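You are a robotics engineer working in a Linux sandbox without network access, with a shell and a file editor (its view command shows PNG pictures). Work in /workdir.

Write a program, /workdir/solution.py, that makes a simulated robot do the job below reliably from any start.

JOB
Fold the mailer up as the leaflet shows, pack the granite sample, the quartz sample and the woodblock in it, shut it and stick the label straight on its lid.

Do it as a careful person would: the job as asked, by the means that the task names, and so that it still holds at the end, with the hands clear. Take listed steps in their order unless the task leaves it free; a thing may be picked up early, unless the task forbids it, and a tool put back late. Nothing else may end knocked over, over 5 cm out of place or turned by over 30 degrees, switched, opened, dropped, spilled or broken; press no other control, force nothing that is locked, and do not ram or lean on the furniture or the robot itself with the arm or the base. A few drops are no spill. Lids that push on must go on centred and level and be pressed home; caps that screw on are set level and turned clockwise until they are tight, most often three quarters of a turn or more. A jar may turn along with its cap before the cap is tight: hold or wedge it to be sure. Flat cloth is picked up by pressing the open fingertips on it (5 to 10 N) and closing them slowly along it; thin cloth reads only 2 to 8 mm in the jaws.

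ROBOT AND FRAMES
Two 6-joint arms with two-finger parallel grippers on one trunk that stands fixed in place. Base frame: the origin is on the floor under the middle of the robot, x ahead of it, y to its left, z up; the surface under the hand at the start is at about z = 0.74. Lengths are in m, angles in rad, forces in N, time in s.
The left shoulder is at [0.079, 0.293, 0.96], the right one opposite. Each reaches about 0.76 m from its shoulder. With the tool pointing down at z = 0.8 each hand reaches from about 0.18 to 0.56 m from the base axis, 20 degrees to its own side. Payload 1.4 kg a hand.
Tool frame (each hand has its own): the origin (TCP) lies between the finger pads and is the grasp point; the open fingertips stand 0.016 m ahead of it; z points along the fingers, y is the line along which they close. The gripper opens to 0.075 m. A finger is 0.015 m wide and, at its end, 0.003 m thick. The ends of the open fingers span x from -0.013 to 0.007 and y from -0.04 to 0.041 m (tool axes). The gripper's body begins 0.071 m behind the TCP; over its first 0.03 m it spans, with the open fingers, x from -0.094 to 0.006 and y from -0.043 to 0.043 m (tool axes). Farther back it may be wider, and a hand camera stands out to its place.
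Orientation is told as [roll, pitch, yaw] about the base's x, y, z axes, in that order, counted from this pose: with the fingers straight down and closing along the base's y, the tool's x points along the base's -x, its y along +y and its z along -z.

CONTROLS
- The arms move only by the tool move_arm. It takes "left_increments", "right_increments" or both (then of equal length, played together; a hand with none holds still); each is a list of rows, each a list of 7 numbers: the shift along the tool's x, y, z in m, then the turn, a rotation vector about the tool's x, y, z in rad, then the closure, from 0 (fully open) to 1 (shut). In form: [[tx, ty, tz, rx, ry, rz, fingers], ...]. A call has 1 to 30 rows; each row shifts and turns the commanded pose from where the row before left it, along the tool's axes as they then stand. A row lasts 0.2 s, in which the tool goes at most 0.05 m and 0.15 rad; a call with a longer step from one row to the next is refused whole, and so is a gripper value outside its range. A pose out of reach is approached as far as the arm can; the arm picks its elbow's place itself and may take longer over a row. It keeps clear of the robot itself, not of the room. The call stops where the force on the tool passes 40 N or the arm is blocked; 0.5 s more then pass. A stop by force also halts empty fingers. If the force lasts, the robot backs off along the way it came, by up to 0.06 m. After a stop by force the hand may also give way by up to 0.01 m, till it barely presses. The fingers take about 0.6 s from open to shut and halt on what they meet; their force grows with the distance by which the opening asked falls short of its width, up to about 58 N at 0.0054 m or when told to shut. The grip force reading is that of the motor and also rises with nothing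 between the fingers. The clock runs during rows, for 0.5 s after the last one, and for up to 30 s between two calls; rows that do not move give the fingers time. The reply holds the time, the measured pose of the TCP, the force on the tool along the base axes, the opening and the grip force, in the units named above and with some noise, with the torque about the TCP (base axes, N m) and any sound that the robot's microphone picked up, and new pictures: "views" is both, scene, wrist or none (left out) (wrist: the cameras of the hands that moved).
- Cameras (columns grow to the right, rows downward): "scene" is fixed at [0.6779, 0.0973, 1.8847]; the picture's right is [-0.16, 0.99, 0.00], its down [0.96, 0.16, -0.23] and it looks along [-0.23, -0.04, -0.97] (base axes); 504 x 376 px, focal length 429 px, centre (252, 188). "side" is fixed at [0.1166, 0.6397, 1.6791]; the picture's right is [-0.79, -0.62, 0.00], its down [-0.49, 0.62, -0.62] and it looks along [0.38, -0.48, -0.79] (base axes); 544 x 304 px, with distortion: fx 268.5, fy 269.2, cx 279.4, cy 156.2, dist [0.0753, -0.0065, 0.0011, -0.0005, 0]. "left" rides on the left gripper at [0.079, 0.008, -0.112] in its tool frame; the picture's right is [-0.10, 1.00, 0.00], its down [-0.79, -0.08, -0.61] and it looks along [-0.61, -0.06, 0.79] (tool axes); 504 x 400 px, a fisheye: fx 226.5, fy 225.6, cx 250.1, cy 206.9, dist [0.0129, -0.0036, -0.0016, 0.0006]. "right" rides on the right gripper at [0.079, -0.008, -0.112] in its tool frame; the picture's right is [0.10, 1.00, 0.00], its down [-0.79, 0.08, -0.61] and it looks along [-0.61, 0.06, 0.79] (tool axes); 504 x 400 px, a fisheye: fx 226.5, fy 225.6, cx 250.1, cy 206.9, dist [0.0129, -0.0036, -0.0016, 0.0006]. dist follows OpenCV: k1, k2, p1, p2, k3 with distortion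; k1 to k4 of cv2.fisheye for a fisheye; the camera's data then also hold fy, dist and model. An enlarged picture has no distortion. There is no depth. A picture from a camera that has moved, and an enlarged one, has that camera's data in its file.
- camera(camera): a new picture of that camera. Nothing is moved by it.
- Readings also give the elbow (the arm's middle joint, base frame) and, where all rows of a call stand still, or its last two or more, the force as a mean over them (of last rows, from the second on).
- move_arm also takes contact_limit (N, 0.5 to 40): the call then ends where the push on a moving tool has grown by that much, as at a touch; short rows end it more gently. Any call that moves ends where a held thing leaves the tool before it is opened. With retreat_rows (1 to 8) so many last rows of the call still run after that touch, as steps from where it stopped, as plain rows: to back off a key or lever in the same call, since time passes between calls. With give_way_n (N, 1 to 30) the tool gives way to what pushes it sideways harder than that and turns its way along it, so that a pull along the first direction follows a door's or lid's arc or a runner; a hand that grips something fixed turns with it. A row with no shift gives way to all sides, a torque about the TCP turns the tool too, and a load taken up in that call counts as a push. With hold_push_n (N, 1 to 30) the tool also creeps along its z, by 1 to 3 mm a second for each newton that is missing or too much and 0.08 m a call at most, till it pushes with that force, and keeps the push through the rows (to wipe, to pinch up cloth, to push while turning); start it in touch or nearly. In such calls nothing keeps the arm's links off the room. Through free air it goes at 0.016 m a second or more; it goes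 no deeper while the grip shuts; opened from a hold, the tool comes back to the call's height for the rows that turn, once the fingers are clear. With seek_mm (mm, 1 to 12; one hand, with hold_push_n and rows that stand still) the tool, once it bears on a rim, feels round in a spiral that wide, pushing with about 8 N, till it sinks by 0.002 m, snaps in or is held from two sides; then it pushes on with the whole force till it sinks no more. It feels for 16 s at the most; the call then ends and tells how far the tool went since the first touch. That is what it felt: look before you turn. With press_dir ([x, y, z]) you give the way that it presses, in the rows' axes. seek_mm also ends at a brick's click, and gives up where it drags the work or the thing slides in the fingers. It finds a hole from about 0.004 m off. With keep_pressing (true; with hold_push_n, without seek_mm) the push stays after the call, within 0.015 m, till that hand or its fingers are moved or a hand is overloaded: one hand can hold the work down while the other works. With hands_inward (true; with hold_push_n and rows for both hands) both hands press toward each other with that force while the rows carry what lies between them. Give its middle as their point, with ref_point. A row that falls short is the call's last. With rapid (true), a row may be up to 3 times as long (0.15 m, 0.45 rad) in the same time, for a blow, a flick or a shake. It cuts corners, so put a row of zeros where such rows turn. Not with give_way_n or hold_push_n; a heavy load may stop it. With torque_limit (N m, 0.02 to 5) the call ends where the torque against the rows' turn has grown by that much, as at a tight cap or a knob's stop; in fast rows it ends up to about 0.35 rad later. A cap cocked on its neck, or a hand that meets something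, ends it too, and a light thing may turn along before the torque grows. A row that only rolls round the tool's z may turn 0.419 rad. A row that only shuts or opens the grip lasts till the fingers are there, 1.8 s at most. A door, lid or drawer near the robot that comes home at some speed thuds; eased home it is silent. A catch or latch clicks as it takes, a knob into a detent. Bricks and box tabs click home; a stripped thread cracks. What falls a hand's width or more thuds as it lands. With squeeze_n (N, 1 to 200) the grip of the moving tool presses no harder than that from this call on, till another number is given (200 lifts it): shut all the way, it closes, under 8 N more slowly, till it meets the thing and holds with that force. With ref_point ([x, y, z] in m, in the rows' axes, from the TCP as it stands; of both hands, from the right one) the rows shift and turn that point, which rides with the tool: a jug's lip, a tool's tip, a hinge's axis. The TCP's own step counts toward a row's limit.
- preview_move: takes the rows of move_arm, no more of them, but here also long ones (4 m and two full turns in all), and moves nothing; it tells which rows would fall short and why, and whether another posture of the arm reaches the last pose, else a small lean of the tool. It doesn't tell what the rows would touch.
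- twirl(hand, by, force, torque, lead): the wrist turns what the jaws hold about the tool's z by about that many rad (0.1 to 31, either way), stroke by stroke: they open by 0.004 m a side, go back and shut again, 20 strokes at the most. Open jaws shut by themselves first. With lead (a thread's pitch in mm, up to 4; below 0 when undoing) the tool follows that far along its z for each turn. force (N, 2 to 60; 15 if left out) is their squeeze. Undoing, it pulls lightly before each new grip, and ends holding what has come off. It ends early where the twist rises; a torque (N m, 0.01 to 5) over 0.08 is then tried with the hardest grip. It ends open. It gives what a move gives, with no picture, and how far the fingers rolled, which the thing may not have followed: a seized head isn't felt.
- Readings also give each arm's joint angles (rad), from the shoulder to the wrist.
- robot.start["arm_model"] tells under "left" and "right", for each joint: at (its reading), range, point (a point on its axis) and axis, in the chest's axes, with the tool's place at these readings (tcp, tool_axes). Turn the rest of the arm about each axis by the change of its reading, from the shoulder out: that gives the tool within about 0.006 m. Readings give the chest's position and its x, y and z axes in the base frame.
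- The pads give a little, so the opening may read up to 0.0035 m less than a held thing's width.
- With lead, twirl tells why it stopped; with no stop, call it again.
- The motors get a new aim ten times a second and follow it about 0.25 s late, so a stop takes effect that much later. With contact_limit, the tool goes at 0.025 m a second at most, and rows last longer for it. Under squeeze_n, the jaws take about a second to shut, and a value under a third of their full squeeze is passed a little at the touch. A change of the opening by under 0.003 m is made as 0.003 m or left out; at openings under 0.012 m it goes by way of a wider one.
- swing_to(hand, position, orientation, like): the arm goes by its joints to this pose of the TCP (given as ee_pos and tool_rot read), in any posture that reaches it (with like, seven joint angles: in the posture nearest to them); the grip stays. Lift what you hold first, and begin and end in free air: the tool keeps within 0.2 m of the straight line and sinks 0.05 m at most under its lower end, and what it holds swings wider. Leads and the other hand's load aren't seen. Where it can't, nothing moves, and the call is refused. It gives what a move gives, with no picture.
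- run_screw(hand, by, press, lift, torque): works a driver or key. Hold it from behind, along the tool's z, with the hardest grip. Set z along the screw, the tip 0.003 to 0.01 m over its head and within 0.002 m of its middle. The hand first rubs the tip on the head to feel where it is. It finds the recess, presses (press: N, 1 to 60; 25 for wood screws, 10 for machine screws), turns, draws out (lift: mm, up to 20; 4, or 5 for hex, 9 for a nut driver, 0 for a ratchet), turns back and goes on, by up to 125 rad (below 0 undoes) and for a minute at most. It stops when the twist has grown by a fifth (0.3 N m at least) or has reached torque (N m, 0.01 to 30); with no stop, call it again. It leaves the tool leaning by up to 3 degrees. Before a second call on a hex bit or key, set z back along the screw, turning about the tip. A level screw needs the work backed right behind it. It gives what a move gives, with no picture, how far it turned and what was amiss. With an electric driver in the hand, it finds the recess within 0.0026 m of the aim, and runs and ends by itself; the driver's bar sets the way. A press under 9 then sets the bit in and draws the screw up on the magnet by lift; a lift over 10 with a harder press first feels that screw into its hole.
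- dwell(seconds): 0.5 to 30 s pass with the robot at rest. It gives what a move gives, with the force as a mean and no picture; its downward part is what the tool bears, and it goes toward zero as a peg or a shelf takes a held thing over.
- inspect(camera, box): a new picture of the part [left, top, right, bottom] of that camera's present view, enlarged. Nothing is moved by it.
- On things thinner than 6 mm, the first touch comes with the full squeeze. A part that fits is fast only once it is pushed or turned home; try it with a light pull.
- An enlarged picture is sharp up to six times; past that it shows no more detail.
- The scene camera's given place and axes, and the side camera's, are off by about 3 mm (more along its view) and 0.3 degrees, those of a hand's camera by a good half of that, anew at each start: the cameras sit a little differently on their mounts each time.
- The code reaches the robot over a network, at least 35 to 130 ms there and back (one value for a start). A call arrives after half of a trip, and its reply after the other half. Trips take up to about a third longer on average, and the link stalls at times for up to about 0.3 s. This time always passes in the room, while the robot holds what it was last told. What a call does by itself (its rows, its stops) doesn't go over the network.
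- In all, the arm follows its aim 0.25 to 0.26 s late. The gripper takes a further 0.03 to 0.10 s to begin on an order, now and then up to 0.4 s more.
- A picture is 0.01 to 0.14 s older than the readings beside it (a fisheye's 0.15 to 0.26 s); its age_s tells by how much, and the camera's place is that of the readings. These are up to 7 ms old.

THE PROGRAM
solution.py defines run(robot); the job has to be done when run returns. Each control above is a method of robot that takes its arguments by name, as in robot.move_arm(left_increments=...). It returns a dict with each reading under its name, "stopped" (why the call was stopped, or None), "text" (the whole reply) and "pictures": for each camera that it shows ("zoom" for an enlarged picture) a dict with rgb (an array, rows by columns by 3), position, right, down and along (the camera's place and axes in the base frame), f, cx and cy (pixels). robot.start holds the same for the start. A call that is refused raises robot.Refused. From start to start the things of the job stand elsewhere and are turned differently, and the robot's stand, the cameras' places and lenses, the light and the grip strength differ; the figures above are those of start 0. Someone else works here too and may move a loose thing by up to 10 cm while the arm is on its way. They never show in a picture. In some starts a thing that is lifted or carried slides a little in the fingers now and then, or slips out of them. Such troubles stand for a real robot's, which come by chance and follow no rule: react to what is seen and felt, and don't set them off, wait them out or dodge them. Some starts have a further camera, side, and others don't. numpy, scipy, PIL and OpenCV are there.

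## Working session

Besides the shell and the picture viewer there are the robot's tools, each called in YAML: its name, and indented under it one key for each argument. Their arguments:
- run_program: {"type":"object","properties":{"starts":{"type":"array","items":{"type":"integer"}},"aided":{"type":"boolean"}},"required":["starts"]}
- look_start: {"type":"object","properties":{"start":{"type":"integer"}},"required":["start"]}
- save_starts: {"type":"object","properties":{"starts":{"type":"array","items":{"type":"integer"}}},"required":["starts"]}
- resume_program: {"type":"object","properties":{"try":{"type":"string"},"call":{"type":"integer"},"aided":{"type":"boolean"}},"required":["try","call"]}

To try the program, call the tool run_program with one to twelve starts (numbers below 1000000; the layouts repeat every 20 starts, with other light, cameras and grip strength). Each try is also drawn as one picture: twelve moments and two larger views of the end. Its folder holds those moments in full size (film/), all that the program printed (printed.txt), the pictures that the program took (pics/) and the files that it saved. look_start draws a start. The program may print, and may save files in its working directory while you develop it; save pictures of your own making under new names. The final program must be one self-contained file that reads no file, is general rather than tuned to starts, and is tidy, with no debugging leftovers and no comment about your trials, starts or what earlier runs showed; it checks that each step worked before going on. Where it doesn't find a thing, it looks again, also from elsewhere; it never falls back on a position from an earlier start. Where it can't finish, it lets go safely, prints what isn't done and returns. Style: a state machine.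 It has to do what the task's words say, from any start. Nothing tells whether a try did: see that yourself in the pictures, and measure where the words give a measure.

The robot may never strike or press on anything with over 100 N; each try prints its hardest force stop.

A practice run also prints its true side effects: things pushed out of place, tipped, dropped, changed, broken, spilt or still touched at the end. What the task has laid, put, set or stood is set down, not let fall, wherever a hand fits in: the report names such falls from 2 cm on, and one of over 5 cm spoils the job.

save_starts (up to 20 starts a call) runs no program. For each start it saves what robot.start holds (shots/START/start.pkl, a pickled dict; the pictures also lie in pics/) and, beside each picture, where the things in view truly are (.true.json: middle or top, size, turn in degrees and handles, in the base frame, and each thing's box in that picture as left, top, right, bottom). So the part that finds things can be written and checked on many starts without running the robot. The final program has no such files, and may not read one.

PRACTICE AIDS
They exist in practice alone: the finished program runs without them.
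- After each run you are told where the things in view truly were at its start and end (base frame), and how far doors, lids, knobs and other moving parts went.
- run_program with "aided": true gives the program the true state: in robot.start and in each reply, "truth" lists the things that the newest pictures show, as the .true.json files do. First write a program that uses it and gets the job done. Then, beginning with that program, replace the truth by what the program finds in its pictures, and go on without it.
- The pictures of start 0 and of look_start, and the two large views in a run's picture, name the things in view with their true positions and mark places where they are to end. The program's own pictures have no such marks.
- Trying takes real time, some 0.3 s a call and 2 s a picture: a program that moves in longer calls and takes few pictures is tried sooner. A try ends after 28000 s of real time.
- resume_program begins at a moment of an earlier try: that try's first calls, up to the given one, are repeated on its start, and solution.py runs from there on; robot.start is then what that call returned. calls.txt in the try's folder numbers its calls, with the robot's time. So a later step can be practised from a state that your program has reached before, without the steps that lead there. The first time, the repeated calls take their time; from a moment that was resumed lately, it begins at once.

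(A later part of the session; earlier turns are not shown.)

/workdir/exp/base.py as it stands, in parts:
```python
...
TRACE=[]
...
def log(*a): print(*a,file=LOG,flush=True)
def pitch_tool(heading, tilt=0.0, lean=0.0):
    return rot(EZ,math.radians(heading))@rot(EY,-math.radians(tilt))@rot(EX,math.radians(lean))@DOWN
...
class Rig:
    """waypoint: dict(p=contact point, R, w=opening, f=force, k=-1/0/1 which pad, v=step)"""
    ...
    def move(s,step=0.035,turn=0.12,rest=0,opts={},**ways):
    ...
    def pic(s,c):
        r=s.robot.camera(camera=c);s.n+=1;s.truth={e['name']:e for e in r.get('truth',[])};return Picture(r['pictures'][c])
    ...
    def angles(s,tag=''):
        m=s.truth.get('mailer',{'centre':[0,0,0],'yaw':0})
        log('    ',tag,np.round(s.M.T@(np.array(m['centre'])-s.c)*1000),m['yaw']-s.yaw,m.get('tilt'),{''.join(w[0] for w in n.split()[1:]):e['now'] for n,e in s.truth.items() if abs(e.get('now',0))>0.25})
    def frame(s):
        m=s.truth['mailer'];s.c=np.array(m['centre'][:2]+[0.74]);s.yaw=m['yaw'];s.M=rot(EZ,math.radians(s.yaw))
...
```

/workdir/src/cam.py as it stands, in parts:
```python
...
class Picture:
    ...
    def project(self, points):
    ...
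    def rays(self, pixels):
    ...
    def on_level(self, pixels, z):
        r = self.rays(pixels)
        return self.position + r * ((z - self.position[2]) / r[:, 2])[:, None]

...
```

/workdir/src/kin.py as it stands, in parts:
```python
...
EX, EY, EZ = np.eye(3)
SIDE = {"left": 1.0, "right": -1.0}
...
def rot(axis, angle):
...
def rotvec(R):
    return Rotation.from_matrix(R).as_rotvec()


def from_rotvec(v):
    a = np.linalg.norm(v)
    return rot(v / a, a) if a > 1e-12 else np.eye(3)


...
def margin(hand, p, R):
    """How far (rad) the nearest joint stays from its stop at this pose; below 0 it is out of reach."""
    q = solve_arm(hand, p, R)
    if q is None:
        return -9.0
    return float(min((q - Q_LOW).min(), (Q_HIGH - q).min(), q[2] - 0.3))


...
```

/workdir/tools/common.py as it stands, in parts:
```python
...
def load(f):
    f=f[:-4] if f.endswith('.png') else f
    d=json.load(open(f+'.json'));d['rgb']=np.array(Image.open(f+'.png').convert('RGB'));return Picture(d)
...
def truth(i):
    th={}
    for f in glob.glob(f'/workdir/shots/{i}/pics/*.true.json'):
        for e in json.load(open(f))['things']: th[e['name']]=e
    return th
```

View /workdir/view/a.png

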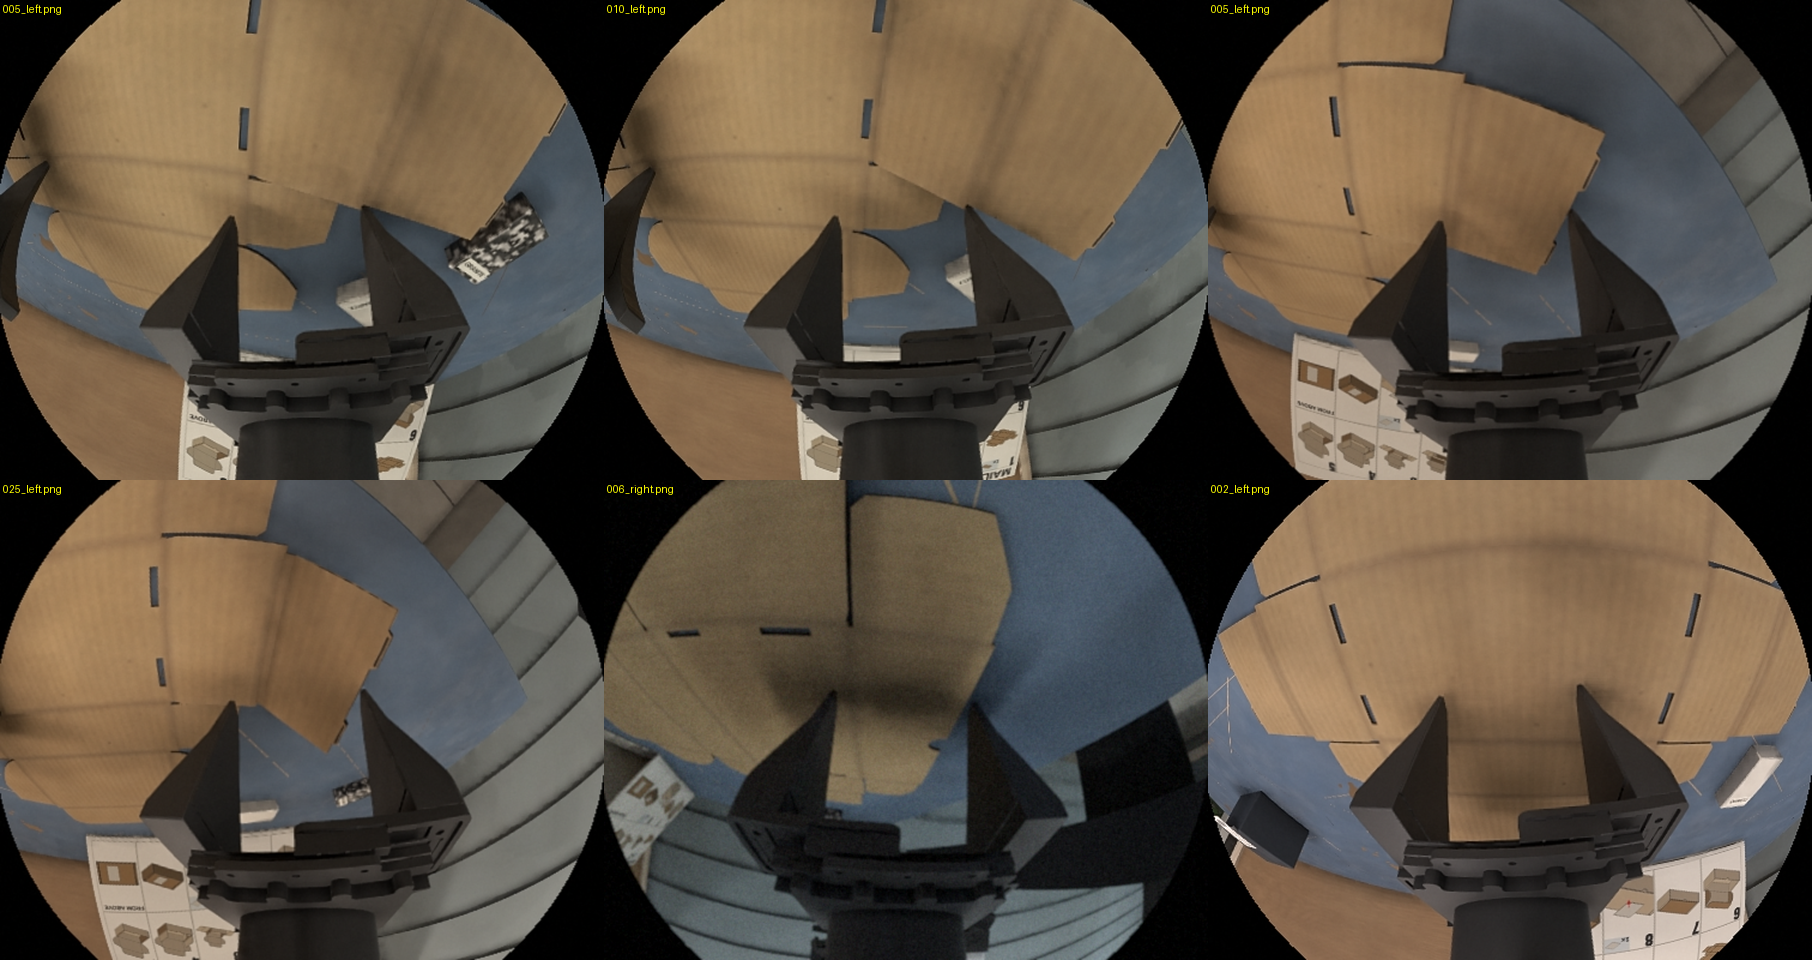

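```bash
cd /workdir && cat > src/model.py <<'E'

MM = 0.001
TABLE = 0.74
CARD = 3.0


def mirrored(half):
    return half + [(-u, v) for u, v in half[::-1] if u]


def cut_pattern():
    """The blank's panels: parent, a point on the crease, the way out from it, and the outline (mm, lying flat).

    u runs to the mailer's right, v from its front wall to its lid. Left and right are those of a person before it."""
    ear = [(99.8, 62.5), (151, 62.5), (155, 66.5), (155, 104), (130, 118.5), (99.8, 120.5)]
    panels = {
        "floor": (None, (0, 0), (0, 0), mirrored([(103.3, -59), (103.3, 59)])),
        "front": ("floor", (0, -59), (0, -1),
                  mirrored([(0, -111), (5.5, -112.5), (9.5, -116.5), (11, -122), (99.8, -122), (99.8, -59)])),
        "back": ("floor", (0, 59), (0, 1), mirrored([(99.8, 59), (99.8, 122)])),
        "lid": ("back", (0, 122), (0, 1), mirrored([(92, 122), (92, 236.4)])),
        "tuck": ("lid", (0, 236.4), (0, 1),
                 mirrored([(87.5, 236.4), (87.5, 272), (86, 280), (81, 287.5), (74, 292.5), (65, 294)]))}
    for side, s in (("left", -1), ("right", 1)):
        for name, parent, outline in (
                ("front ear", "front", [(u, -v) for u, v in ear]),
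                ("back ear", "back", ear),
                ("outer", "floor", [(103.3, -59), (110, -60.5), (166.3, -60.5), (166.3, 60.5), (110, 60.5), (103.3, 59)]),
                ("top", side + " outer", [(166.3, -56.5), (173.2, -56.5), (173.2, 56.5), (166.3, 56.5)]),
                ("inner", side + " top", [(173.2, -56.5), (234.5, -53.5), (234.5, -42), (237.5, -41), (237.5, -21),
                                          (234.5, -20), (234.5, 20), (237.5, 21), (237.5, 41), (234.5, 42),
                                          (234.5, 53.5), (173.2, 56.5)]),
                ("wing", "lid", [(92, 125), (100, 126.5), (110, 131), (120, 139), (130, 150), (138, 161),
                                 (146.5, 174), (146.5, 211.5), (92, 230)])):
            panels[side + " " + name] = (parent, (s * outline[0][0], 0), (s, 0), [(s * u, v) for u, v in outline])
    return panels


PANELS = cut_pattern()
NAMES = list(PANELS)
SLOTS = [[(a * u, b * v) for u, v in ((94.5, 18.5), (94.5, 43.5), (99.2, 43.5), (99.2, 18.5))]
         for a in (-1, 1) for b in (-1, 1)]


def pattern_map():
    """The flat blank as a picture of panel numbers, four pixels to the millimetre."""
    image = np.full((1800, 2000), 255, np.uint8)
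    for number, outline in [(i, PANELS[n][3]) for i, n in enumerate(NAMES)] + [(255, s) for s in SLOTS]:
        cv2.fillPoly(image, [np.round((np.array(outline) + (250, 140)) * 4).astype(np.int32)], number)
    return image


PATTERN = pattern_map()


def panel_at(uv):
    """The number of the panel at these places (mm) of the flat blank, 255 beside it."""
    ij = np.clip(np.nan_to_num(np.round((uv + (250, 140)) * 4)), 0, (1999, 1799)).astype(int)
    return PATTERN[ij[..., 1], ij[..., 0]]


def rim_samples(spacing=3.0):
    """Points along every panel's outline: panel number, place (mm) and outward direction."""
    out = []
    for number, outline in [(i, PANELS[n][3]) for i, n in enumerate(NAMES)] + [(0, s) for s in SLOTS]:
        corners = np.array(outline, float)
        for a, b in zip(corners, np.roll(corners, -1, 0)):
            length = np.linalg.norm(b - a)
            normal = np.array([b[1] - a[1], a[0] - b[0]]) / length
            if panel_at((a + b) / 2 - 0.8 * normal) != number:
                normal = -normal
            count = int(length / spacing - 0.4)
            out += [(number, *(a + (b - a) * (k + 1) / (count + 1)), *normal) for k in range(count)]
    out = np.array(out)
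    return out[:, 0].astype(int), out[:, 1:3], out[:, 3:5]


RIM_PANEL, RIM_PLACE, RIM_OUT = rim_samples()


def lineage(name):
    return [] if name == "floor" else lineage(PANELS[name][0]) + [name]


class Mailer:
    """Where the mailer's floor lies and how far (degrees) each panel is folded."""

    def __init__(self, p, R, angles=None):
        self.p, self.R = np.array(p, float), np.array(R, float)
        self.angles = dict.fromkeys(NAMES[1:], 0.0)
        self.angles.update(angles or {})

    @classmethod
    def lying(cls, x, y, yaw, angles=None):
        return cls((x, y, TABLE), rot(EZ, yaw), angles)

    @property
    def yaw(self):
        return math.atan2(self.R[1, 0], self.R[0, 0])

    def folded(self, angles):
        return Mailer(self.p, self.R, {**self.angles, **angles})

    def at(self, u, v, z):
        return self.p + self.R @ np.array([u, v, z]) * MM

    def frames(self):
        """For each panel the turn and shift that take its flat middle plane (m) into the base frame."""
        frames = {"floor": (self.R, self.at(0, 0, CARD / 2))}
        for name in NAMES[1:]:
            parent, crease, out, _ = PANELS[name]
            R, p = frames[parent]
            turned = R @ rot((out[1], -out[0], 0), math.radians(self.angles[name]))
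            frames[name] = (turned, p + (R - turned)[:, :2] @ crease * MM)
        return frames

    def covers(self, origin, rays):
        """Which panel each ray meets first (255 for none), and after what length."""
        nearest, depth = np.full(len(rays), 255), np.full(len(rays), np.inf)
        for number, (R, p) in enumerate(self.frames().values()):
            o, d = (origin - p) @ R / MM, rays @ R
            length = -o[2] / np.where(np.abs(d[:, 2]) < 1e-9, 1e-9, d[:, 2])
            hit = (panel_at(o[:2] + length[:, None] * d[:, :2]) == number) & (length > 0) & (length * MM < depth)
            nearest[hit], depth[hit] = number, length[hit] * MM
        return nearest, depth
E
cat > src/track.py <<'E'


class View(Picture):
    """A picture with its pixels sorted into card (tone near 1) and table (tone near 0)."""

    def __init__(self, data):
        super().__init__(data)
        smooth = cv2.GaussianBlur(self.rgb.astype(np.float32), (0, 0), 0.9)
        warmth = np.log((smooth[..., 0] + 4) / (smooth[..., 2] + 4))
        lit = smooth.max(-1) > 30
        card, table = warmth[lit & (warmth > 0.35)], warmth[lit & (warmth < -0.2)]
        card = np.median(card) if card.size > 200 else 0.7
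        table = np.median(table) if table.size > 200 else -0.5
        self.red = smooth[..., 0]
        self.tone = ((warmth - table) / (card - table)).astype(np.float32)
        self.tone[smooth.max(-1) < 14] = 0.5

    def read(self, image, pixels, outside=0.5):
        pixels = pixels.astype(np.float32)
        return cv2.remap(image, pixels[..., 0], pixels[..., 1], cv2.INTER_LINEAR, borderValue=outside)


def outline_points(view, mailer):
    """The points of the mailer's outline in this view: panel, place, pixel, and the picture's outward direction."""
    frames = list(mailer.frames().values())
    R, p = np.array([f[0] for f in frames])[RIM_PANEL], np.array([f[1] for f in frames])[RIM_PANEL]
    middle = p + np.einsum("nij,nj->ni", R[:, :, :2], RIM_PLACE) * MM
    out = np.einsum("nij,nj->ni", R[:, :, :2], RIM_OUT)
    sight = middle - view.position
    sight /= np.linalg.norm(sight, axis=1)[:, None]
    facing = np.einsum("ni,ni->n", R[:, :, 2], sight)
    points = middle - np.sign(facing)[:, None] * R[:, :, 2] * CARD / 2 * MM
    pixels = view.project(points)
    along = view.project(points + np.cross(R[:, :, 2], out) * MM) - pixels
    across = along[:, ::-1] * (1, -1) / np.maximum(np.linalg.norm(along, axis=1), 1e-9)[:, None]
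    across *= np.sign(((view.project(points + out * MM) - pixels) * across).sum(1))[:, None]
    height, width = view.red.shape
    keep = (np.abs(facing) > 0.15) & (sight @ view.axes[2] > 0.3)
    keep &= ((pixels > 4) & (pixels < (width - 5, height - 5))).all(1)
    for beyond in (1.0, 3.2):
        keep[keep] = mailer.covers(view.position, middle[keep] + out[keep] * beyond * MM - view.position)[0] == 255
    return RIM_PANEL[keep], points[keep], pixels[keep], across[keep]


def find_edges(view, pixels, across, reach):
    """How far (px) outward from each pixel the card gives way to the table; nan where it does not."""
    steps = np.arange(-reach - 4, reach + 8.0)
    line = pixels[:, None] + across[:, None] * steps[:, None]
    red, tone = view.read(view.red, line, 0), view.read(view.tone, line)
    n = len(steps) - 11
    drop = (red[:, 2:n + 4] - red[:, 4:n + 6]) / (red[:, 1:n + 3] + 10)
    before, here, after = drop[:, :-2], drop[:, 1:-1], drop[:, 2:]
    table = np.min([tone[:, 4 + k:4 + k + n] for k in range(1, 7)], 0) < 0.25
    good = (here >= before) & (here > after) & (here > 0.07) & (tone[:, 2:2 + n] > 0.72) & table
    place = steps[4:4 + n] + 0.5 * (before - after) / np.minimum(before - 2 * here + after, -1e-6)
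    best = np.argmax(np.where(good, here / (1 + np.abs(place) / reach) ** 2, 0), 1)
    rows = np.arange(len(pixels))
    return np.where(good[rows, best], place[rows, best], np.nan)


def fit_mailer(view, guess, spread, loose=None, about=None, reaches=(24, 16, 10, 6, 4, 3, 3)):
    """Lays the mailer's outline on the picture's.

    spread: how unsure the guess is in place (3, m) and turn about `about` (3, rad); loose: the same for creases
    (degrees). Returns the mailer, what the picture tells of its pose (6 x 6) and the share of edges that agree."""
    loose = loose or {}
    about = guess.p if about is None else about
    prior = np.diag(1 / np.r_[spread, np.radians(list(loose.values()))] ** 2)
    x, mailer, told, share = np.zeros(len(prior)), guess, np.zeros_like(prior), 0.0
    for reach in reaches:
        panel, points, pixels, across = outline_points(view, mailer)
        miss = find_edges(view, pixels, across, reach) if len(pixels) else np.zeros(0)
        seen = np.isfinite(miss)
        if seen.sum() < 12:
            return guess, np.zeros((6, 6)), 0.0
        panel, points, pixels, across, miss = panel[seen], points[seen], pixels[seen], across[seen], miss[seen]
        slope = np.stack([((view.project(points + e * 1e-5) - pixels) * across).sum(1) / 1e-5 for e in np.eye(3)], 1)
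        J = [*slope.T, *np.cross(points - about - x[:3], slope).T]
        frames = mailer.frames()
        for name in loose:
            (R, p), (_, crease, out, _) = frames[name], PANELS[name]
            carried = np.array([name in lineage(n) for n in NAMES])[panel]
            J.append(carried * (np.cross(points - p - R[:, :2] @ crease * MM, slope) @ R @ (out[1], -out[0], 0)))
        J, step = np.array(J).T, np.zeros(len(x))
        for scale in np.geomspace(reach, max(reach / 6, 0.7), 5):
            weight = 1 / (1 + ((miss - J @ step) / scale) ** 2) ** 2
            told = J.T @ (J * weight[:, None]) / (2 * scale) ** 2
            step = np.linalg.solve(told + prior, J.T @ (weight * miss) / (2 * scale) ** 2 - prior @ x)
        x += step
        turn = from_rotvec(x[3:6])
        mailer = Mailer(about + turn @ (guess.p - about) + x[:3], turn @ guess.R,
                        {**guess.angles, **{n: guess.angles[n] + math.degrees(a) for n, a in zip(loose, x[6:])}})
        share = float((np.abs(miss - J @ step) < 1.2).sum())
    if loose:
        told = told[:6, :6] - told[:6, 6:] @ np.linalg.solve((told + prior)[6:, 6:], told[6:, :6])
    return mailer, told, share
E
cat >> tools/common.py <<'E'
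exec(open('/workdir/src/model.py').read());exec(open('/workdir/src/track.py').read())
def loadv(f):
    f=f[:-4] if f.endswith('.png') else f
    d=json.load(open(f+'.json'));d['rgb']=np.array(Image.open(f+'.png').convert('RGB'));return View(d)
def overlay(v,m,scale=2,guess=None,allrim=False):
    im=Image.fromarray(v.rgb).resize((v.rgb.shape[1]*scale,v.rgb.shape[0]*scale),Image.BICUBIC);d=ImageDraw.Draw(im)
    def dots(px,col):
        for x,y in (px+0.5)*scale-0.5: d.rectangle([x-.5,y-.5,x+.5,y+.5],fill=col)
    if guess: dots(outline_points(v,guess)[2],(255,255,0))
    if allrim:
        fr=list(m.frames().values());dots(v.project(np.array([fr[n][1]+fr[n][0][:,:2]@uv*MM for n,uv in zip(RIM_PANEL,RIM_PLACE)])),(0,255,255))
    _,P,px,ac=outline_points(v,m)
    if len(px):
        e=find_edges(v,px,ac,3);ok=np.abs(e)<1.2;dots(px[ok],(0,255,0));dots(px[~ok],(255,0,0))
    return im
E
cat > /tmp/t1.py <<'E'
exec(open('/workdir/tools/common.py').read())
import time
ims=[]
for f,pose,loose in (('014_start18/pics/002_left',(0.455,0.194,-84),{}),('014_start12/pics/006_right',(0.426,0.05,-74),{}),('014_start2/pics/005_left',(0.415,0.061,-70),{'left outer':15,'left top':15,'left inner':15}),('014_start2/pics/000_scene',(0.415,0.061,-70),{})):
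    v=loadv('/workdir/runs/'+f);g=Mailer.lying(pose[0],pose[1],math.radians(pose[2]));t=time.time()
    sp=[.01,.01,.01,.1,.1,.1] if 'scene' not in f else [.01,.01,1e-5,1e-5,1e-5,.1]
    m,I,n=fit_mailer(v,g,sp,loose)
    print(f,(m.p-g.p)*1000,np.degrees(rotvec(m.R@g.R.T)),n,{k:round(m.angles[k],1) for k in loose},'%.2fs'%(time.time()-t),np.sqrt(np.diag(np.linalg.inv(I+np.eye(6))))*[1e3,1e3,1e3,57,57,57])
    ims.append(overlay(v,m,2,g))
o=Image.new('RGB',(2016,1600))
for i,im in enumerate(ims): o.paste(im,(i%2*1008,i//2*800))
o.save('/workdir/view/a.png')
E
python3 /tmp/t1.py
```

```text
014_start18/pics/002_left [-0.8269  5.6147 -1.6935] [ 3.5057  3.2965 -2.8812] 178.0 {} 0.11s [0.2351 0.4279 0.2144 0.0938 0.1775 0.0748]
014_start12/pics/006_right [-8.6338  3.6048  2.0791] [ 2.4499 -0.0852 -0.6442] 247.0 {} 0.10s [0.2335 0.1903 0.3085 0.1192 0.0886 0.0781]
014_start2/pics/005_left [0. 0. 0.] [0. 0. 0.] 0.0 {'left outer': 0.0, 'left top': 0.0, 'left inner': 0.0} 0.01s [1000. 1000. 1000.   57.   57.   57.]
014_start2/pics/000_scene [-0.299   0.7923  0.0001] [ 0.    -0.     0.035] 448.0 {} 0.12s [0.474  0.6546 2.4763 1.1988 0.8671 0.122 ]
```

View /workdir/view/a.png

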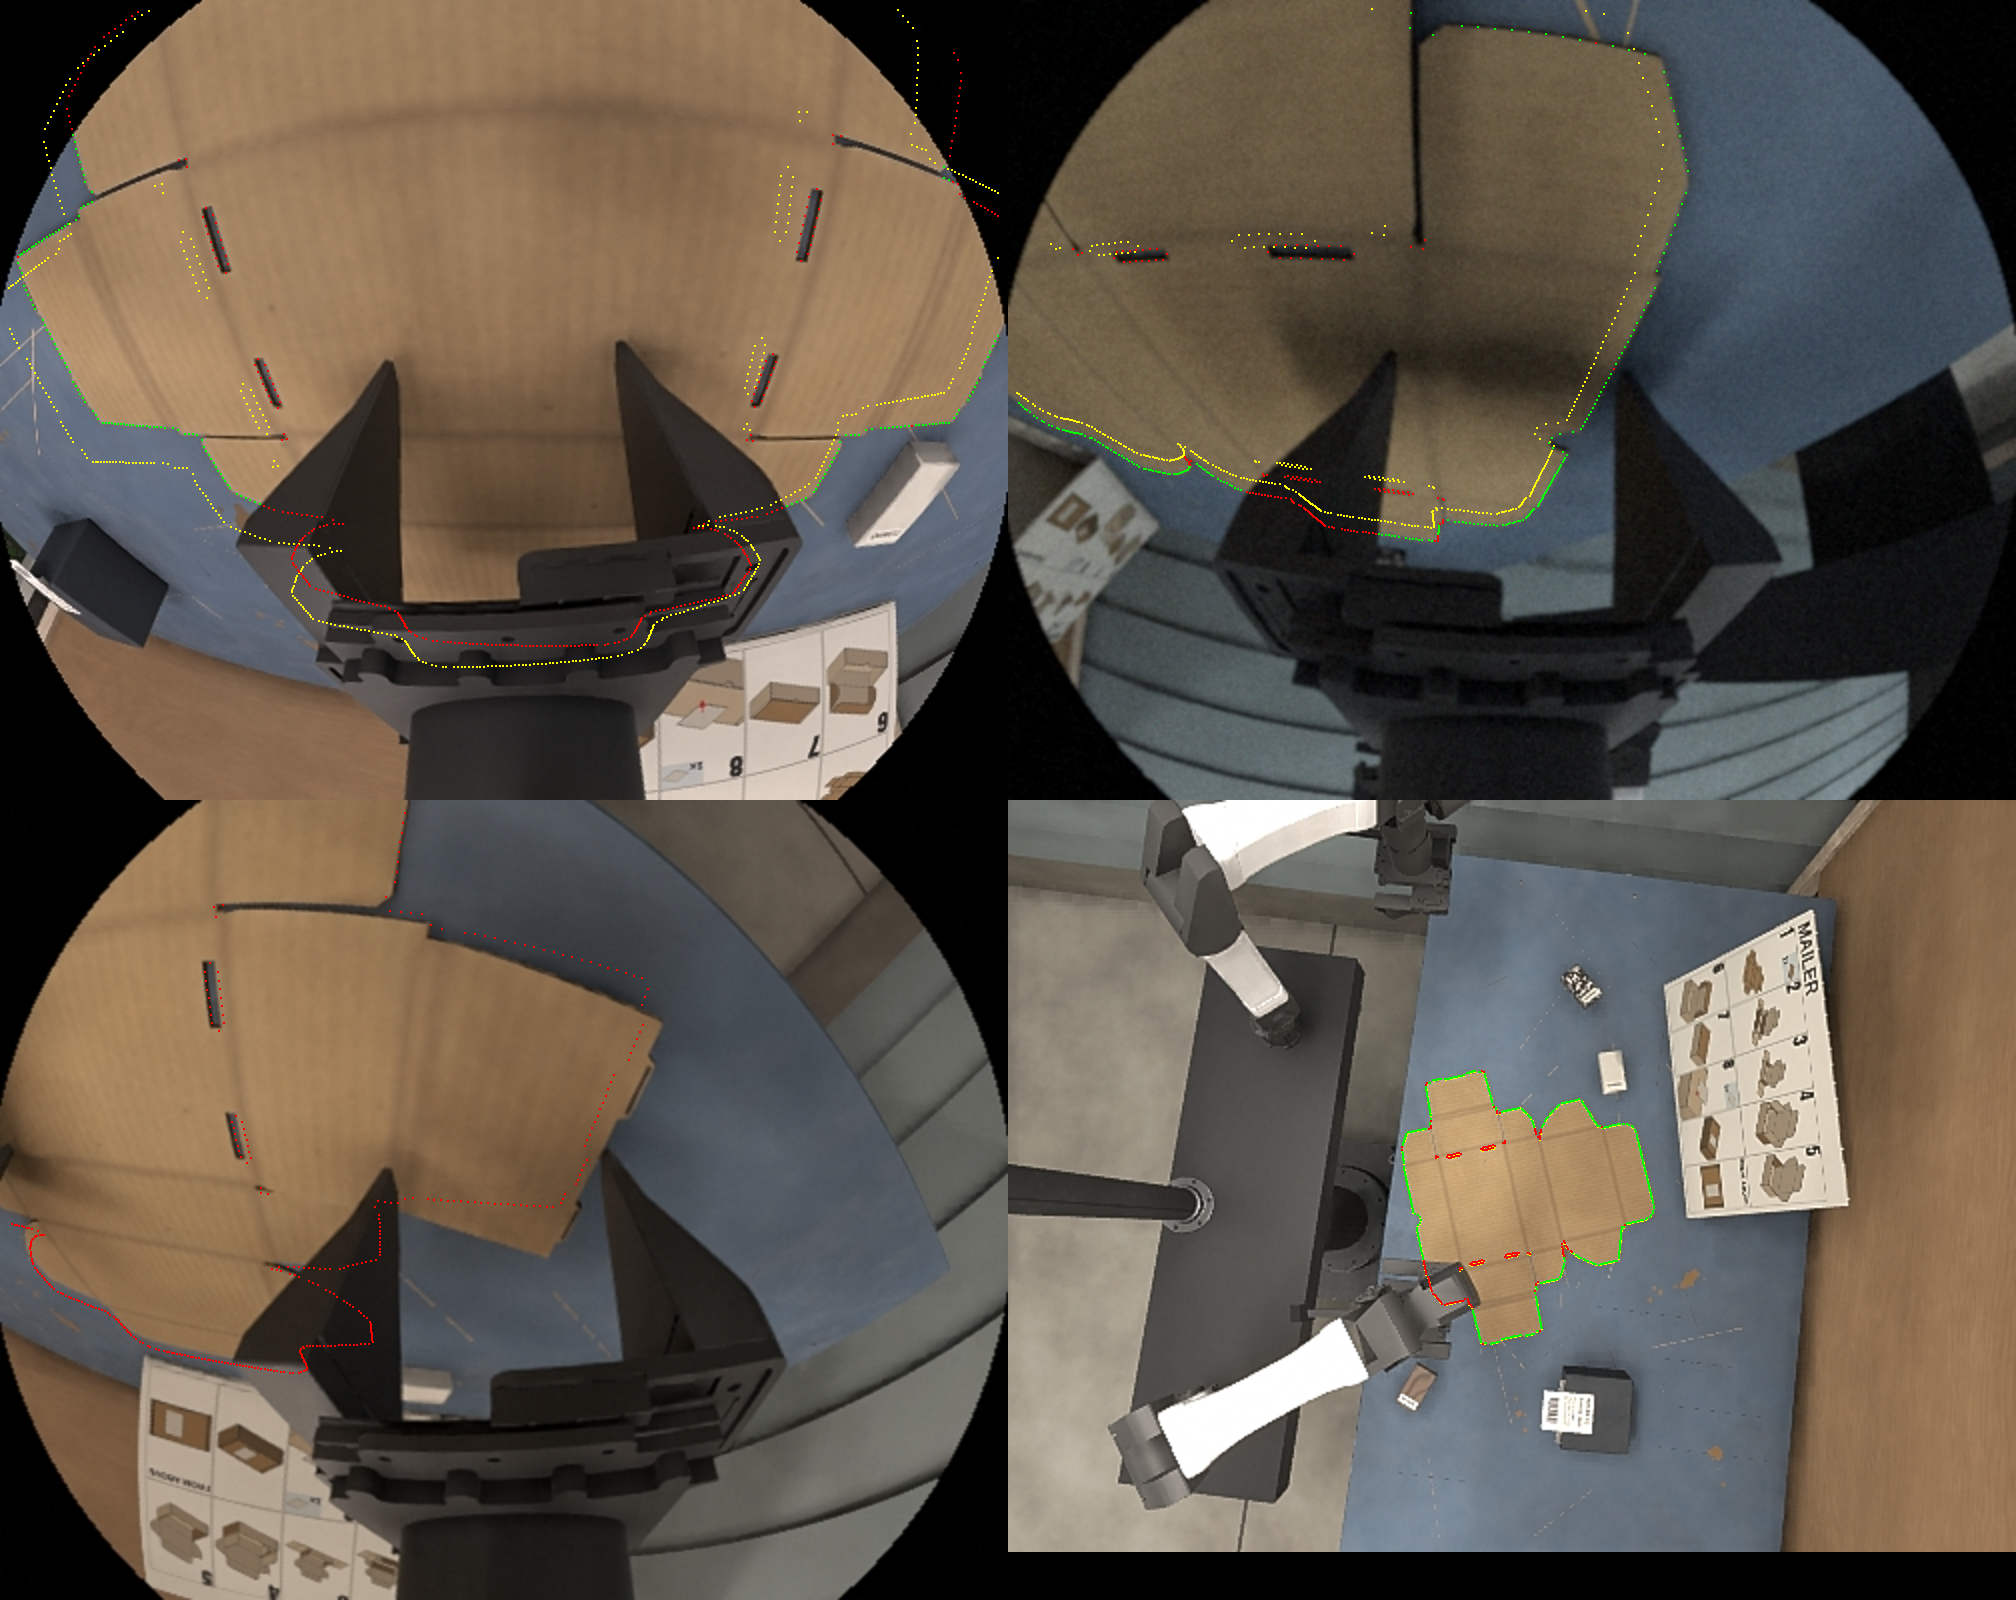

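```bash
cd /workdir && cat > exp/e13.py <<'E'
def run(robot):
    g=Rig(robot)
    g.truth={e['name']:e for e in robot.start['truth']};g.frame()
    rng=np.random.default_rng(int(g.c[0]*1000))
    def park(h): return [dict(p=[0.25,0.45*SIDE[h],0.92],R=pitch_tool(0),k=0,f=Z)]
    def shot(h,tag):
        g.pic(h);TRACE[-1]['pic']=g.n;TRACE[-1]['tag']=tag;TRACE[-1]['hand']=h;pickle.dump(TRACE,open('trace.pkl','wb'))
    g.move(left=park('left'),right=park('right'))
    for h,s in SIDE.items():
        n=0
        while n<12:
            p=np.array([rng.uniform(0.3,0.52),g.c[1]+s*rng.uniform(-0.05,0.2),rng.uniform(0.775,0.83)])
            R=pitch_tool(-s*rng.uniform(-25,95),rng.uniform(-5,35),rng.uniform(-25,25))
            if margin(h,p-0.016*R[:,2],R)<0.2 or p[1]<-0.1: continue
            g.move(**{h:[dict(p=p,R=R,w=0.03)]},rest=2);shot(h,'free');n+=1
        R=pitch_tool(-s*20,10);p=g.at(-s*70,0,3)
        g.move(**{h:[dict(p=p+EZ*0.04,R=R,w=0.0),dict(p=p+EZ*0.012)]},rest=2);shot(h,'over')
        g.move(**{h:[dict(p=p,v=0.004),dict(f=[0,0,-3])]},rest=2);shot(h,'press')
        for f in ([0,0,-10],[0,0,-22],[6,0,-22],[-6,0,-22],[0,6,-22],[0,-6,-22],[0,0,-3]):
            g.move(**{h:[dict(f=f,n=3)]},rest=2);shot(h,'press')
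        g.move(**{h:[dict(f=Z),dict(p=p+EZ*0.03)]},rest=2);shot(h,'over')
        g.move(**{h:[dict(p=p+EZ*0.12)]+park(h)})
E
cat src/kin.py src/cam.py exp/base.py exp/flap.py exp/e13.py > solution.py && python3 tools/dry.py 2 17 3
cat > /tmp/t2.py <<'E'
exec(open('/workdir/tools/common.py').read())
out=[]
for i in range(20):
  for c in ('scene','left','right'):
    v=loadv(f'/workdir/shots/{i}/pics/000_{c}');s=cv2.GaussianBlur(v.rgb.astype(np.float32),(0,0),0.9);w=np.log((s[...,0]+4)/(s[...,2]+4))
    m=truth(i)['mailer'];M=Mailer.lying(*m['centre'][:2],math.radians(m['yaw']))
    U,V=np.meshgrid(np.arange(0,v.red.shape[1],4),np.arange(0,v.red.shape[0],4));px=np.c_[U.ravel(),V.ravel()];r=v.rays(px);on=v.on_level(px,TABLE)
    hit=M.covers(v.position,r)[0]!=255;W=w[px[:,1],px[:,0]];lit=s.max(-1)[px[:,1],px[:,0]]>45
    tb=~hit&lit&(r[:,2]<0)&(on[:,0]>0.3)&(on[:,0]<0.65)&(abs(on[:,1])<0.5)
    if (hit&lit).sum()>50: out.append((np.percentile(W[hit&lit],70),np.percentile(W[tb],30)))
out=np.array(out);print(np.round(np.percentile(out,[0,10,50,90,100],axis=0).T,2),np.round(np.percentile(out[:,0]-out[:,1],[0,10,50,90,100]),2))
E
python3 /tmp/t2.py
```

```text
start 2 real
start 2 commanded
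  end t=105 calls 91
start 17 real
start 17 commanded
  end t=114 calls 91
start 3 real
start 3 commanded
  end t=102 calls 91
[[ 0.26  0.4   0.49  0.57  0.61]
 [-0.46 -0.33 -0.24 -0.15 -0.06]] [0.63 0.7  0.73 0.75 0.77]
```

run_program:
  starts: [2,17,3]
  aided: true

```text
start 2: the program ran to its end; ended at 109 s after 91 calls; force stops 0; side effects: none; picture: runs/015_start2/film.png
truly, at the start (base frame, m): mailer middle [0.415, 0.061, 0.741], turned -70.0 degrees; granite sample middle [0.54, 0.474, 0.749], turned 45.0 degrees; mailer inside top [0.418, 0.063, 0.743], turned -70.0 degrees; quartz sample middle [0.612, 0.324, 0.749], turned 15.0 degrees; woodblock middle [0.342, -0.261, 0.749], turned -23.0 degrees; label middle [0.596, -0.253, 0.815], turned -88.0 degrees; mailer right front ear middle [0.373, -0.088, 0.741], turned to -0.0 degrees (shut 90.0, open 0.0); mailer front wall middle [0.33, 0.031, 0.741], turned to 0.0 degrees (shut 90.0, open 0.0); mailer right outer wall middle [0.46, -0.066, 0.741], turned to -0.0 degrees (shut 90.0, open 0.0); mailer right wall top middle [0.472, -0.099, 0.741], turned to 0.0 degrees (shut 90.0, open 0.0); mailer right inner wall middle [0.484, -0.131, 0.741], turned to 0.0 degrees (shut 90.0, open 0.0); mailer right back ear middle [0.541, -0.027, 0.741], turned to 0.0 degrees (shut 90.0, open 0.0); mailer left front ear middle [0.288, 0.15, 0.741], turned to -0.0 degrees (shut 90.0, open 0.0); mailer back wall middle [0.5, 0.092, 0.741], turned to -0.0 degrees (shut 90.0, open 0.0); mailer left inner wall middle [0.345, 0.253, 0.741], turned to 0.0 degrees (shut 90.0, open 0.0); mailer left outer wall middle [0.369, 0.188, 0.741], turned to -0.0 degrees (shut 90.0, open 0.0)
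truly, at the end (base frame, m): mailer middle [0.415, 0.061, 0.741], turned -70.0 degrees; granite sample middle [0.54, 0.474, 0.749], turned 45.0 degrees; mailer inside top [0.418, 0.063, 0.743], turned -70.0 degrees; quartz sample middle [0.612, 0.324, 0.749], turned 15.0 degrees; woodblock middle [0.342, -0.261, 0.749], turned -23.0 degrees; label middle [0.596, -0.253, 0.815], turned -88.0 degrees; mailer left inner wall middle [0.345, 0.253, 0.742], turned to -0.0 degrees (shut 90.0, open 0.0); mailer left wall top middle [0.357, 0.221, 0.742], turned to -0.0 degrees (shut 90.0, open 0.0); mailer left outer wall middle [0.369, 0.188, 0.742], turned to 0.0 degrees (shut 90.0, open 0.0); mailer left front ear middle [0.288, 0.15, 0.742], turned to 0.0 degrees (shut 90.0, open 0.0); mailer left back ear middle [0.456, 0.21, 0.742], turned to 0.0 degrees (shut 90.0, open 0.0); mailer left lid wing middle [0.545, 0.231, 0.742], turned to 0.0 degrees (shut 90.0, open 0.0); mailer right front ear middle [0.373, -0.088, 0.742], turned to 0.0 degrees (shut 90.0, open 0.0); mailer right inner wall middle [0.484, -0.131, 0.742], turned to -0.0 degrees (shut 90.0, open 0.0)
truly, parts that move: mailer right front ear turns from 90 (shut) to 0 (open) degrees: -0 at the start, -0 to -0 on the way, 0 at the end; mailer front wall turns from 90 (shut) to 0 (open) degrees: 0 at the start, 0 to 0 on the way, 0 at the end; mailer right outer wall turns from 90 (shut) to 0 (open) degrees: -0 at the start, -0 to -0 on the way, 0 at the end; mailer right wall top turns from 90 (shut) to 0 (open) degrees: 0 at the start, 0 to 0 on the way, -0 at the end; mailer right inner wall turns from 90 (shut) to 0 (open) degrees: 0 at the start, 0 to 0 on the way, -0 at the end; mailer right back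 ear turns from 90 (shut) to 0 (open) degrees: 0 at the start, 0 to 0 on the way, 0 at the end; mailer left front ear turns from 90 (shut) to 0 (open) degrees: -0 at the start, -0 to -0 on the way, 0 at the end; mailer back wall turns from 90 (shut) to 0 (open) degrees: -0 at the start, -0 to -0 on the way, 0 at the end

start 17: the program ran to its end; ended at 119 s after 91 calls; force stops 0; side effects: none; picture: runs/015_start17/film.png
truly, at the start (base frame, m): mailer middle [0.449, 0.017, 0.741], turned -102.0 degrees; granite sample middle [0.299, 0.302, 0.749], turned 5.0 degrees; mailer inside top [0.453, 0.017, 0.743], turned -102.0 degrees; quartz sample middle [0.437, 0.355, 0.749], turned 76.0 degrees; woodblock middle [0.316, -0.298, 0.749], turned 171.0 degrees; label middle [0.524, -0.238, 0.815], turned -121.0 degrees; mailer left front ear middle [0.388, 0.16, 0.741], turned to -0.0 degrees (shut 90.0, open 0.0); mailer right front ear middle [0.335, -0.087, 0.741], turned to -0.0 degrees (shut 90.0, open 0.0); mailer left outer wall middle [0.477, 0.149, 0.741], turned to -0.0 degrees (shut 90.0, open 0.0); mailer left wall top middle [0.485, 0.183, 0.741], turned to 0.0 degrees (shut 90.0, open 0.0); mailer front wall middle [0.361, 0.036, 0.741], turned to 0.0 degrees (shut 90.0, open 0.0); mailer left inner wall middle [0.492, 0.217, 0.741], turned to 0.0 degrees (shut 90.0, open 0.0); mailer right outer wall middle [0.42, -0.115, 0.741], turned to -0.0 degrees (shut 90.0, open 0.0); mailer right wall top middle [0.413, -0.149, 0.741], turned to 0.0 degrees (shut 90.0, open 0.0); mailer right inner wall middle [0.406, -0.182, 0.741], turned to 0.0 degrees (shut 90.0, open 0.0); mailer left back ear middle [0.563, 0.122, 0.741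], turned to 0.0 degrees (shut 90.0, open 0.0)
truly, at the end (base frame, m): mailer middle [0.449, 0.017, 0.741], turned -102.0 degrees; granite sample middle [0.299, 0.302, 0.749], turned 5.0 degrees; mailer inside top [0.453, 0.017, 0.743], turned -102.0 degrees; quartz sample middle [0.437, 0.355, 0.749], turned 76.0 degrees; woodblock middle [0.316, -0.298, 0.749], turned 171.0 degrees; label middle [0.524, -0.238, 0.815], turned -121.0 degrees; mailer right inner wall middle [0.406, -0.182, 0.742], turned to -0.0 degrees (shut 90.0, open 0.0); mailer left front ear middle [0.388, 0.16, 0.742], turned to 0.0 degrees (shut 90.0, open 0.0); mailer left inner wall middle [0.492, 0.217, 0.742], turned to -0.0 degrees (shut 90.0, open 0.0); mailer right wall top middle [0.413, -0.149, 0.742], turned to -0.0 degrees (shut 90.0, open 0.0); label feeder middle [0.561, -0.26, 0.777], turned -121.0 degrees; mailer left wall top middle [0.485, 0.183, 0.742], turned to -0.0 degrees (shut 90.0, open 0.0); mailer right front ear middle [0.335, -0.087, 0.742], turned to 0.0 degrees (shut 90.0, open 0.0); mailer right outer wall middle [0.42, -0.115, 0.742], turned to 0.0 degrees (shut 90.0, open 0.0); mailer left outer wall middle [0.477, 0.149, 0.742], turned to 0.0 degrees (shut 90.0, open 0.0)
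truly, parts that move: mailer left front ear turns from 90 (shut) to 0 (open) degrees: -0 at the start, -0 to -0 on the way, 0 at the end; mailer right front ear turns from 90 (shut) to 0 (open) degrees: -0 at the start, -0 to -0 on the way, 0 at the end; mailer left outer wall turns from 90 (shut) to 0 (open) degrees: -0 at the start, -0 to -0 on the way, 0 at the end; mailer left wall top turns from 90 (shut) to 0 (open) degrees: 0 at the start, 0 to 0 on the way, -0 at the end; mailer front wall turns from 90 (shut) to 0 (open) degrees: 0 at the start, 0 to 0 on the way, 0 at the end; mailer left inner wall turns from 90 (shut) to 0 (open) degrees: 0 at the start, 0 to 0 on the way, -0 at the end; mailer right outer wall turns from 90 (shut) to 0 (open) degrees: -0 at the start, -0 to -0 on the way, 0 at the end; mailer right wall top turns from 90 (shut) to 0 (open) degrees: 0 at the start, 0 to 0 on the way, -0 at the end

start 3: the program ran to its end; ended at 111 s after 91 calls; force stops 0; side effects: none; picture: runs/015_start3/film.png
truly, at the start (base frame, m): mailer middle [0.454, -0.037, 0.741], turned -106.0 degrees; granite sample middle [0.538, 0.384, 0.749], turned -96.0 degrees; mailer inside top [0.458, -0.038, 0.743], turned -106.0 degrees; quartz sample middle [0.627, 0.218, 0.749], turned 64.0 degrees; woodblock middle [0.433, -0.449, 0.749], turned -84.0 degrees; label middle [0.567, -0.387, 0.815], turned -88.0 degrees; mailer right inner wall middle [0.398, -0.233, 0.741], turned to 0.0 degrees (shut 90.0, open 0.0); mailer right wall top middle [0.407, -0.2, 0.741], turned to 0.0 degrees (shut 90.0, open 0.0); mailer right front ear middle [0.334, -0.133, 0.741], turned to -0.0 degrees (shut 90.0, open 0.0); mailer right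 outer wall middle [0.417, -0.167, 0.741], turned to -0.0 degrees (shut 90.0, open 0.0); mailer right back ear middle [0.505, -0.183, 0.741], turned to 0.0 degrees (shut 90.0, open 0.0); mailer front wall middle [0.368, -0.012, 0.741], turned to 0.0 degrees (shut 90.0, open 0.0); mailer back wall middle [0.541, -0.062, 0.741], turned to -0.0 degrees (shut 90.0, open 0.0); mailer right lid wing middle [0.595, -0.198, 0.741], turned to 0.0 degrees (shut 90.0, open 0.0); label feeder middle [0.61, -0.385, 0.777], turned -88.0 degrees; mailer lid middle [0.627, -0.087, 0.741], turned to -0.0 degrees (shut 90.0, open 0.0)
truly, at the end (base frame, m): mailer middle [0.454, -0.037, 0.741], turned -106.0 degrees; granite sample middle [0.538, 0.384, 0.749], turned -96.0 degrees; mailer inside top [0.458, -0.038, 0.743], turned -106.0 degrees; quartz sample middle [0.627, 0.218, 0.749], turned 64.0 degrees; woodblock middle [0.433, -0.449, 0.749], turned -84.0 degrees; label middle [0.567, -0.387, 0.815], turned -88.0 degrees; mailer right inner wall middle [0.398, -0.233, 0.742], turned to -0.0 degrees (shut 90.0, open 0.0); mailer right wall top middle [0.407, -0.2, 0.742], turned to -0.0 degrees (shut 90.0, open 0.0); mailer right front ear middle [0.334, -0.133, 0.742], turned to 0.0 degrees (shut 90.0, open 0.0); mailer right outer wall middle [0.417, -0.166, 0.742], turned to 0.0 degrees (shut 90.0, open 0.0); label feeder middle [0.61, -0.385, 0.777], turned -88.0 degrees; mailer left front ear middle [0.404, 0.109, 0.742], turned to 0.0 degrees (shut 90.0, open 0.0); mailer right back ear middle [0.505, -0.183, 0.742], turned to 0.0 degrees (shut 90.0, open 0.0); mailer left inner wall middle [0.511, 0.159, 0.742], turned to -0.0 degrees (shut 90.0, open 0.0); mailer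 left wall top middle [0.502, 0.126, 0.742], turned to -0.0 degrees (shut 90.0, open 0.0)
truly, parts that move: mailer right inner wall turns from 90 (shut) to 0 (open) degrees: 0 at the start, 0 to 0 on the way, -0 at the end; mailer right wall top turns from 90 (shut) to 0 (open) degrees: 0 at the start, 0 to 0 on the way, -0 at the end; mailer right front ear turns from 90 (shut) to 0 (open) degrees: -0 at the start, -0 to -0 on the way, 0 at the end; mailer right outer wall turns from 90 (shut) to 0 (open) degrees: -0 at the start, -0 to -0 on the way, 0 at the end; mailer right back ear turns from 90 (shut) to 0 (open) degrees: 0 at the start, 0 to 0 on the way, 0 at the end; mailer front wall turns from 90 (shut) to 0 (open) degrees: 0 at the start, 0 to 0 on the way, 0 at the end; mailer back wall turns from 90 (shut) to 0 (open) degrees: -0 at the start, -0 to -0 on the way, 0 at the end; mailer right lid wing turns from 90 (shut) to 0 (open) degrees: 0 at the start, 0 to 0 on the way, 0 at the end
```

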